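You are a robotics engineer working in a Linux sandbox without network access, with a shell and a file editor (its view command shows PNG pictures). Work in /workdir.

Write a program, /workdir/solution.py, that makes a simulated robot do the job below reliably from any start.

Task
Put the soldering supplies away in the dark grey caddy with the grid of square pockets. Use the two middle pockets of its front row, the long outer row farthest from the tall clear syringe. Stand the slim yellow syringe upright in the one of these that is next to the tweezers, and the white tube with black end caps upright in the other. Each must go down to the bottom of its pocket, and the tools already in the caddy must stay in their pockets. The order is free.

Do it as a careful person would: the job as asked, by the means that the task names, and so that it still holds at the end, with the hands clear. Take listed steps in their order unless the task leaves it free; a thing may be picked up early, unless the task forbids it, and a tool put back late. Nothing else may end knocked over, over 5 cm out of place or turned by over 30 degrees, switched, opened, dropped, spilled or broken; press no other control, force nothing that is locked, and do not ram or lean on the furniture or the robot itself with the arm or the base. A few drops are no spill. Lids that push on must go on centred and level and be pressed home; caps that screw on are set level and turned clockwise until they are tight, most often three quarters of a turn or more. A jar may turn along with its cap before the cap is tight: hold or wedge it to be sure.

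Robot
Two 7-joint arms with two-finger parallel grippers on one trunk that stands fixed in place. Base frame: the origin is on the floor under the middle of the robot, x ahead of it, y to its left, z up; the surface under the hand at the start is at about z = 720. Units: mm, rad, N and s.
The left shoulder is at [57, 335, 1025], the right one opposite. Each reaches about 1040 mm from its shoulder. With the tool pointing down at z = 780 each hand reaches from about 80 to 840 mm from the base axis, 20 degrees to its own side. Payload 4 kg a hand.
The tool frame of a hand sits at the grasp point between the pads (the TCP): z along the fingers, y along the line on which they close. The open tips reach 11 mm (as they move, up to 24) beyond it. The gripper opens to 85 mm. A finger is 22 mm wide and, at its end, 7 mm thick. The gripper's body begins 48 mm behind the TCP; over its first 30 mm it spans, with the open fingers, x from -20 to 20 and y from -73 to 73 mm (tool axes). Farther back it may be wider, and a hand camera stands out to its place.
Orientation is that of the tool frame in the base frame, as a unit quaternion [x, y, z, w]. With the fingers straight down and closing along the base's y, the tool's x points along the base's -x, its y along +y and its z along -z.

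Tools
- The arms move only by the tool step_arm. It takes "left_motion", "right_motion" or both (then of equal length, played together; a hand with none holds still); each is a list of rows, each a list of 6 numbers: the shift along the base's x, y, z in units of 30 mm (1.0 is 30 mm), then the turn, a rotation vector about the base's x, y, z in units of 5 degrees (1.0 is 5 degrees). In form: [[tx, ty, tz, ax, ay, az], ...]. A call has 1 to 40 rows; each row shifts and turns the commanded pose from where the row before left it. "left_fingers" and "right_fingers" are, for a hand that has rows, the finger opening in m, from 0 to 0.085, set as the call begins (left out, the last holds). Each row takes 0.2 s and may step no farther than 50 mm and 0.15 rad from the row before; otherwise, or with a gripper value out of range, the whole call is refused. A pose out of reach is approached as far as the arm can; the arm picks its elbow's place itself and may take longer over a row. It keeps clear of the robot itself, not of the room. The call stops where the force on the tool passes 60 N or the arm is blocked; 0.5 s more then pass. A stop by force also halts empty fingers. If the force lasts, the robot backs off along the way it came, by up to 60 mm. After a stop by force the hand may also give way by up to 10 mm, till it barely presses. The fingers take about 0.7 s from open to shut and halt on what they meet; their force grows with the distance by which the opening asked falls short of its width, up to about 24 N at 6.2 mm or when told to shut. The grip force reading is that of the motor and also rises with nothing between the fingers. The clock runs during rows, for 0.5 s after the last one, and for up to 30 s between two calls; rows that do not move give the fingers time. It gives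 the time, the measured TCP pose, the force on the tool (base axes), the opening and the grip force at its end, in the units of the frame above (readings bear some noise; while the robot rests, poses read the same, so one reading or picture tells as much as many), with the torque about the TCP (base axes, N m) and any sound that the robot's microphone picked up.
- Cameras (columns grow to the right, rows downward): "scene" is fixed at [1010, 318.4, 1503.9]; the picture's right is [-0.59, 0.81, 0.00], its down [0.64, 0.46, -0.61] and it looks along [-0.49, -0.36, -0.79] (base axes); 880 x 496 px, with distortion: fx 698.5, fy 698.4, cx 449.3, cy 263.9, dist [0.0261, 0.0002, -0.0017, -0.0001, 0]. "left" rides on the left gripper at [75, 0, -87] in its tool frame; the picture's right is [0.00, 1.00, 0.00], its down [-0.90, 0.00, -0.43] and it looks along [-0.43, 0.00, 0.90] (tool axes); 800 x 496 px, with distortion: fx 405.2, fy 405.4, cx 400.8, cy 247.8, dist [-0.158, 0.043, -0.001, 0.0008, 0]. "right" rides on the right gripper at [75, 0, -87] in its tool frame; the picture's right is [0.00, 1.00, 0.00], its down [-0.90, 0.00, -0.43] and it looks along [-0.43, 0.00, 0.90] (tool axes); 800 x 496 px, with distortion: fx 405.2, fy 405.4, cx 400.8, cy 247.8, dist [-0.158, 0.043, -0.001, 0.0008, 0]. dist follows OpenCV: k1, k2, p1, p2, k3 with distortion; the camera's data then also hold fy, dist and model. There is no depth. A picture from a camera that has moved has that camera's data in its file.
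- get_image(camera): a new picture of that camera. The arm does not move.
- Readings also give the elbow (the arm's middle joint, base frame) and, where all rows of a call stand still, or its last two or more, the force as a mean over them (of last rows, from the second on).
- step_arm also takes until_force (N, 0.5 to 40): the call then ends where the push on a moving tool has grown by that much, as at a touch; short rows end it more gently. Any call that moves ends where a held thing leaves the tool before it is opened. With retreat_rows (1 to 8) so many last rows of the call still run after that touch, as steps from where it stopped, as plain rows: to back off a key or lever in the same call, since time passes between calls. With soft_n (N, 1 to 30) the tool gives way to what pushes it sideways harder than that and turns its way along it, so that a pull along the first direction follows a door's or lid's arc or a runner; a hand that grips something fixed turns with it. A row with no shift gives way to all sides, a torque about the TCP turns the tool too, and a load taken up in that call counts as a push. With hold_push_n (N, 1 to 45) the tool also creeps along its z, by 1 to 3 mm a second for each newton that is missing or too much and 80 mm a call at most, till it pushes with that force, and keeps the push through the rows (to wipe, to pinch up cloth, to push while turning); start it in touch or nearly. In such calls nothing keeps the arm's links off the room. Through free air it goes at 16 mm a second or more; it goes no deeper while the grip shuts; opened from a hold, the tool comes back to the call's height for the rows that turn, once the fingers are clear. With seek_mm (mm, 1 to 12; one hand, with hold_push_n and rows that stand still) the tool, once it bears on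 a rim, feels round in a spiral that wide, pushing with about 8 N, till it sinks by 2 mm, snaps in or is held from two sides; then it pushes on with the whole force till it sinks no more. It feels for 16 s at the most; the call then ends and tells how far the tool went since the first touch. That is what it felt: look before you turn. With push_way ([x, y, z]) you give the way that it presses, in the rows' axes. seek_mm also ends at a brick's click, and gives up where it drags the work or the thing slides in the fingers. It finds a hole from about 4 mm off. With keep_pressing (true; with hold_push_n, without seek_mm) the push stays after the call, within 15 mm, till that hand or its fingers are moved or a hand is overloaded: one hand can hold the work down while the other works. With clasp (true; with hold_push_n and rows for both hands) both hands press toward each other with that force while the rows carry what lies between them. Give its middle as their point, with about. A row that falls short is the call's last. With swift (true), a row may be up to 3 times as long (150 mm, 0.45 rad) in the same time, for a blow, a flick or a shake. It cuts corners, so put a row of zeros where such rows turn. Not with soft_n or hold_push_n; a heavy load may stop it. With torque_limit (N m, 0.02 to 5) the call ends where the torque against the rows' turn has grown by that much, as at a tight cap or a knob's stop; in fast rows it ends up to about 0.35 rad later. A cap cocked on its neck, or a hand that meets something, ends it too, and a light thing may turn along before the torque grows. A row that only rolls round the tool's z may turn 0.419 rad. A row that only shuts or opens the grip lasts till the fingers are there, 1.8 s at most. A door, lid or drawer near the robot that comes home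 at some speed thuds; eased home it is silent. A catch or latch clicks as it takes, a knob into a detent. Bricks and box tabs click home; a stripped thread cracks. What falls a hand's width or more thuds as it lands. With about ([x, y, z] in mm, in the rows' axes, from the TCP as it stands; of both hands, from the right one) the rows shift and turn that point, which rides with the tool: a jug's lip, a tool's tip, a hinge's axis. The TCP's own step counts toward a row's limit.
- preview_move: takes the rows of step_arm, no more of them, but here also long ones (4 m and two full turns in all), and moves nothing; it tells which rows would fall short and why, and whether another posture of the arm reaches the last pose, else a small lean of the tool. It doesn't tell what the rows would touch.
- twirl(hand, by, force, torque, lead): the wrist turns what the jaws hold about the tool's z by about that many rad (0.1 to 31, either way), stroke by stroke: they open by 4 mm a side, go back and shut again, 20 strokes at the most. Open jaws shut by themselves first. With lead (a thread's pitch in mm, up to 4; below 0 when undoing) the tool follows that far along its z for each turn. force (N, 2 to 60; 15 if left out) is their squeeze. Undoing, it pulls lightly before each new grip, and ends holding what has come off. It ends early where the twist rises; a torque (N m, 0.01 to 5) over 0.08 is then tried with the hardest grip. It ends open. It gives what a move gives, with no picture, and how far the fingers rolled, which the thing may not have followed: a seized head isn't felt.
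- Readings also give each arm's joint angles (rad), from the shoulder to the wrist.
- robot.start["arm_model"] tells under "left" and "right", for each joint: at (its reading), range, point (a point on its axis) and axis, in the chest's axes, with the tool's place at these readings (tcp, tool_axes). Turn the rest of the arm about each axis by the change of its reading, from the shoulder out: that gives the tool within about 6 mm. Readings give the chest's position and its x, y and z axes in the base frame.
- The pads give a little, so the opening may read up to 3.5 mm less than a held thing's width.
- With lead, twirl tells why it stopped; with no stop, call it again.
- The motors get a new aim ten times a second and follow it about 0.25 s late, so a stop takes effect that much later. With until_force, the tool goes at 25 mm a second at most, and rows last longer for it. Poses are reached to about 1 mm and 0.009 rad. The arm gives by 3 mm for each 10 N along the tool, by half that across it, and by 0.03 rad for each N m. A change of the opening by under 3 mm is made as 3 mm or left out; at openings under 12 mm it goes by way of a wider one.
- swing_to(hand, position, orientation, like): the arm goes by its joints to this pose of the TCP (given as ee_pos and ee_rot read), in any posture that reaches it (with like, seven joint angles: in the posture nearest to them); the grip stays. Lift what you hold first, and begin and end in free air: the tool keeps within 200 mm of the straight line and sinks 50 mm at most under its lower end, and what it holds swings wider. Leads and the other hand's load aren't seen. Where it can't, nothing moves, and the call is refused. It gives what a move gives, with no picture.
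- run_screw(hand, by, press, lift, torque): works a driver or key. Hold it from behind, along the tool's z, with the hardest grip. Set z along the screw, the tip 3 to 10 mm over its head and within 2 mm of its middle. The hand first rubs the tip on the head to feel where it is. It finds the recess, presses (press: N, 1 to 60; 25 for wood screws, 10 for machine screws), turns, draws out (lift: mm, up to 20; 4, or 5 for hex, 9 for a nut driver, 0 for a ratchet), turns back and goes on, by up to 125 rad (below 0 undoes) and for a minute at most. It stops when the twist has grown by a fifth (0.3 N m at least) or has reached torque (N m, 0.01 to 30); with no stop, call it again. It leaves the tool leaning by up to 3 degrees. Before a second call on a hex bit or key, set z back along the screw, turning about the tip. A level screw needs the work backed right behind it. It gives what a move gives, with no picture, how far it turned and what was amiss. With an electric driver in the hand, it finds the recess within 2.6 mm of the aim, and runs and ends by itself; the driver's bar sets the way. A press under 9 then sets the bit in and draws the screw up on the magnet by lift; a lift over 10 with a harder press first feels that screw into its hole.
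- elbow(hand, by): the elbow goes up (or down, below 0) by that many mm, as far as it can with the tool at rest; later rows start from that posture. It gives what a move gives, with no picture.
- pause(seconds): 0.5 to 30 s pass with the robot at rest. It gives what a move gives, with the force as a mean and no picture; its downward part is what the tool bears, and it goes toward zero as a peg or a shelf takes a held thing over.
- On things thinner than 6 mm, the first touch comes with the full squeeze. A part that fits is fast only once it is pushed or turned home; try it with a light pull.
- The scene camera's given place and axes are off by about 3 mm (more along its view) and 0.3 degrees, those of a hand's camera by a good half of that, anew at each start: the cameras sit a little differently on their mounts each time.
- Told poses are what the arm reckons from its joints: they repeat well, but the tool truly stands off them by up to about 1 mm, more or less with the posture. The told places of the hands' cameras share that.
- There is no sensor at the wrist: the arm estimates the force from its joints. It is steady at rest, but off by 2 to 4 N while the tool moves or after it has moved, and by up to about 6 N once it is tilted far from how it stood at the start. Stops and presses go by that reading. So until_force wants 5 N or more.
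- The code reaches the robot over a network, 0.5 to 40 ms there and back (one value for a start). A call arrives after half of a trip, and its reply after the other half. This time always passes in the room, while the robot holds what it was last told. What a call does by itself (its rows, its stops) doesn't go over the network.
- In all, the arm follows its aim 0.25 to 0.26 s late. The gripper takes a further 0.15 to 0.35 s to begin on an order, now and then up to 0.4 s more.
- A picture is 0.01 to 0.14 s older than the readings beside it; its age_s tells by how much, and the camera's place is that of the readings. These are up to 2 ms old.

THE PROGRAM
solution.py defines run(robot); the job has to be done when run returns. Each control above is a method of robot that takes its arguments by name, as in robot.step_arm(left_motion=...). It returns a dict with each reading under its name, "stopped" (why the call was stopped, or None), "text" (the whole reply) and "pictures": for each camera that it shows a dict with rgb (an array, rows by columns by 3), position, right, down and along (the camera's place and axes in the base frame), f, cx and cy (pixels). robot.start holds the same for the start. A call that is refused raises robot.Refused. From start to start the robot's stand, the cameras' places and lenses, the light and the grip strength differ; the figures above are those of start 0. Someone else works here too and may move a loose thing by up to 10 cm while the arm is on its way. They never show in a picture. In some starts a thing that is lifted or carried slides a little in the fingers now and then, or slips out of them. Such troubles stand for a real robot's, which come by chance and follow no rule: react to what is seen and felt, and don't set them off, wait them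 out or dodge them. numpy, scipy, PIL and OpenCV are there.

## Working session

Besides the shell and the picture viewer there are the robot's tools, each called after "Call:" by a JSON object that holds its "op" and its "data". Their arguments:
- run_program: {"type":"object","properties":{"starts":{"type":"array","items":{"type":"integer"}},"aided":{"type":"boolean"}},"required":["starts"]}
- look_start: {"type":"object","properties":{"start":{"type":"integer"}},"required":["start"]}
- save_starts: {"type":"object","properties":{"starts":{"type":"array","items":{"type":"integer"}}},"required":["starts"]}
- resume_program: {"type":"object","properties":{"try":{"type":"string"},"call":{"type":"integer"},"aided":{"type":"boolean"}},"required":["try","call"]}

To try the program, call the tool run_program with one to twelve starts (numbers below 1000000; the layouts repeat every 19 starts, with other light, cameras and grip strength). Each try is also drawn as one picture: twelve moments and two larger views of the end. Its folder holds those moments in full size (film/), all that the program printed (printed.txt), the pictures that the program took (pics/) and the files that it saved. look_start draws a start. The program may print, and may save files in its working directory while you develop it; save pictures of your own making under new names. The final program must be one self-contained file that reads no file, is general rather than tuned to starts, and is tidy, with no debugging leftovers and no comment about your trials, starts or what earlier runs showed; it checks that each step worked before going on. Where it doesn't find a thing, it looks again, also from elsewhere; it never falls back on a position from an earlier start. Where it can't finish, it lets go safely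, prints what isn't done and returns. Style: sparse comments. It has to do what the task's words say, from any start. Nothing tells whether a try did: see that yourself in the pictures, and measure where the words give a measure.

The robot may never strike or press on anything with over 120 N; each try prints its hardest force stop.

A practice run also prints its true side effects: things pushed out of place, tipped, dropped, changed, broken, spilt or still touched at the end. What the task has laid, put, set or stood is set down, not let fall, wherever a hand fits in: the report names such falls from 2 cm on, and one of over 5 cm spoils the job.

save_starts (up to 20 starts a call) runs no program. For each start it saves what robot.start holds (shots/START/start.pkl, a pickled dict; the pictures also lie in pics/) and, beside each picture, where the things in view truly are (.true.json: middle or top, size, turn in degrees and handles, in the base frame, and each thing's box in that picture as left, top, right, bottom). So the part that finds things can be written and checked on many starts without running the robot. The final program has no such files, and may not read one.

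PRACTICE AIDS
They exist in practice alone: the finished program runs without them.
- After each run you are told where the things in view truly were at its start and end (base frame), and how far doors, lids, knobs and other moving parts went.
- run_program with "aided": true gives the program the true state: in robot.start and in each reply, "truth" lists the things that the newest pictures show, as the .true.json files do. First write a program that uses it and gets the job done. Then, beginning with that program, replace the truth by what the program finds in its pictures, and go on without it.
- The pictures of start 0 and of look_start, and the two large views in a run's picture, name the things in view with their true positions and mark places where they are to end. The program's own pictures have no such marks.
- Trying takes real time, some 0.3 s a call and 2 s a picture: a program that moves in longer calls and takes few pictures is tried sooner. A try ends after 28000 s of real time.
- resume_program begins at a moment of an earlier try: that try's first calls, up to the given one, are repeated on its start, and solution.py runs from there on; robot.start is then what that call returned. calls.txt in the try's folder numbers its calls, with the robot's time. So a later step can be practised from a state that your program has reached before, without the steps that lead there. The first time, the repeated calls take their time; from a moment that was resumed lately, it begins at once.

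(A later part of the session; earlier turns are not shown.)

View /workdir/runs/026_start66/film.png

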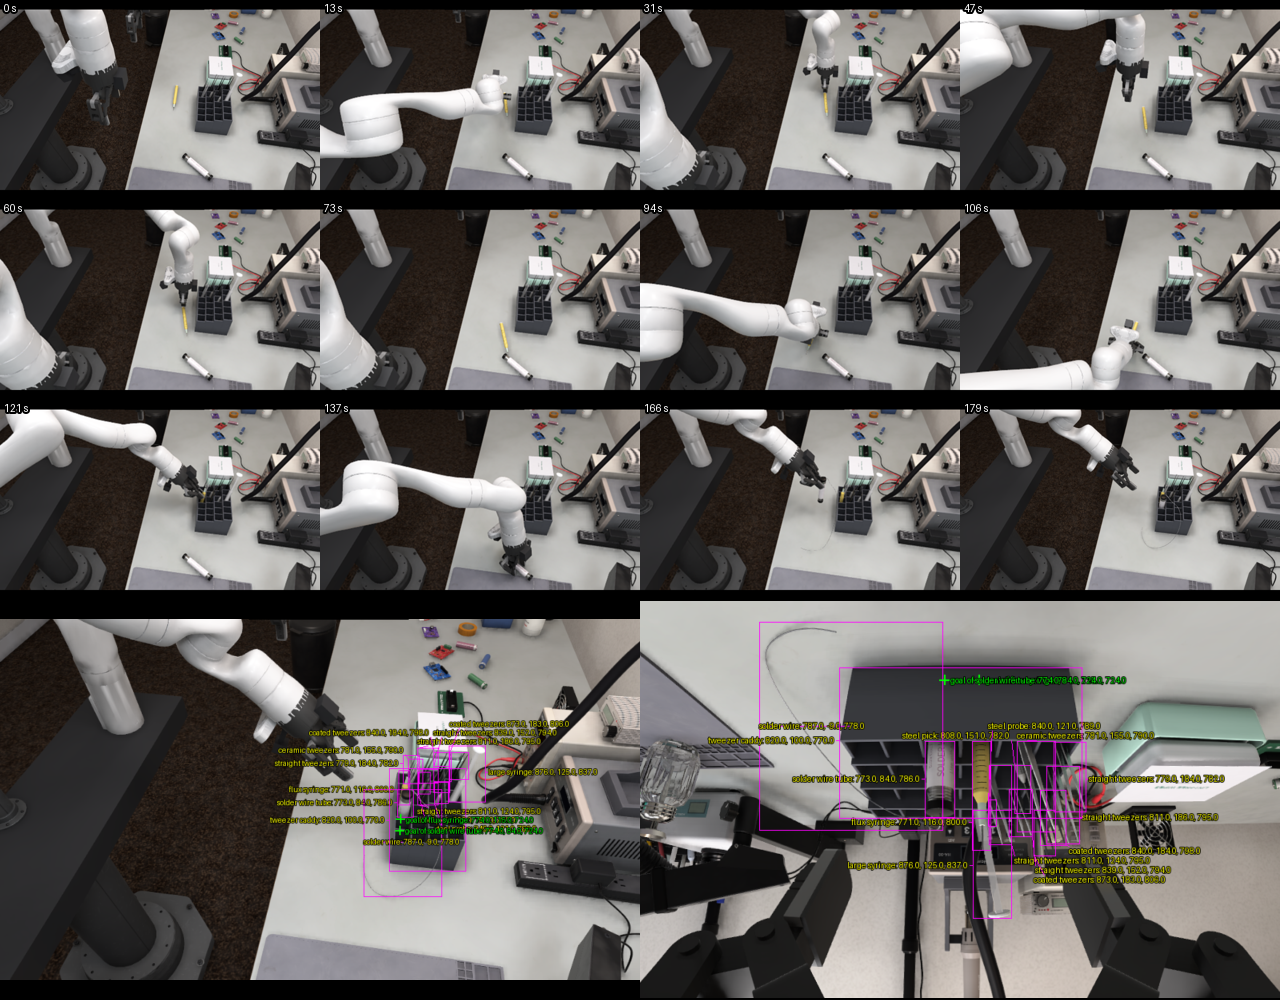

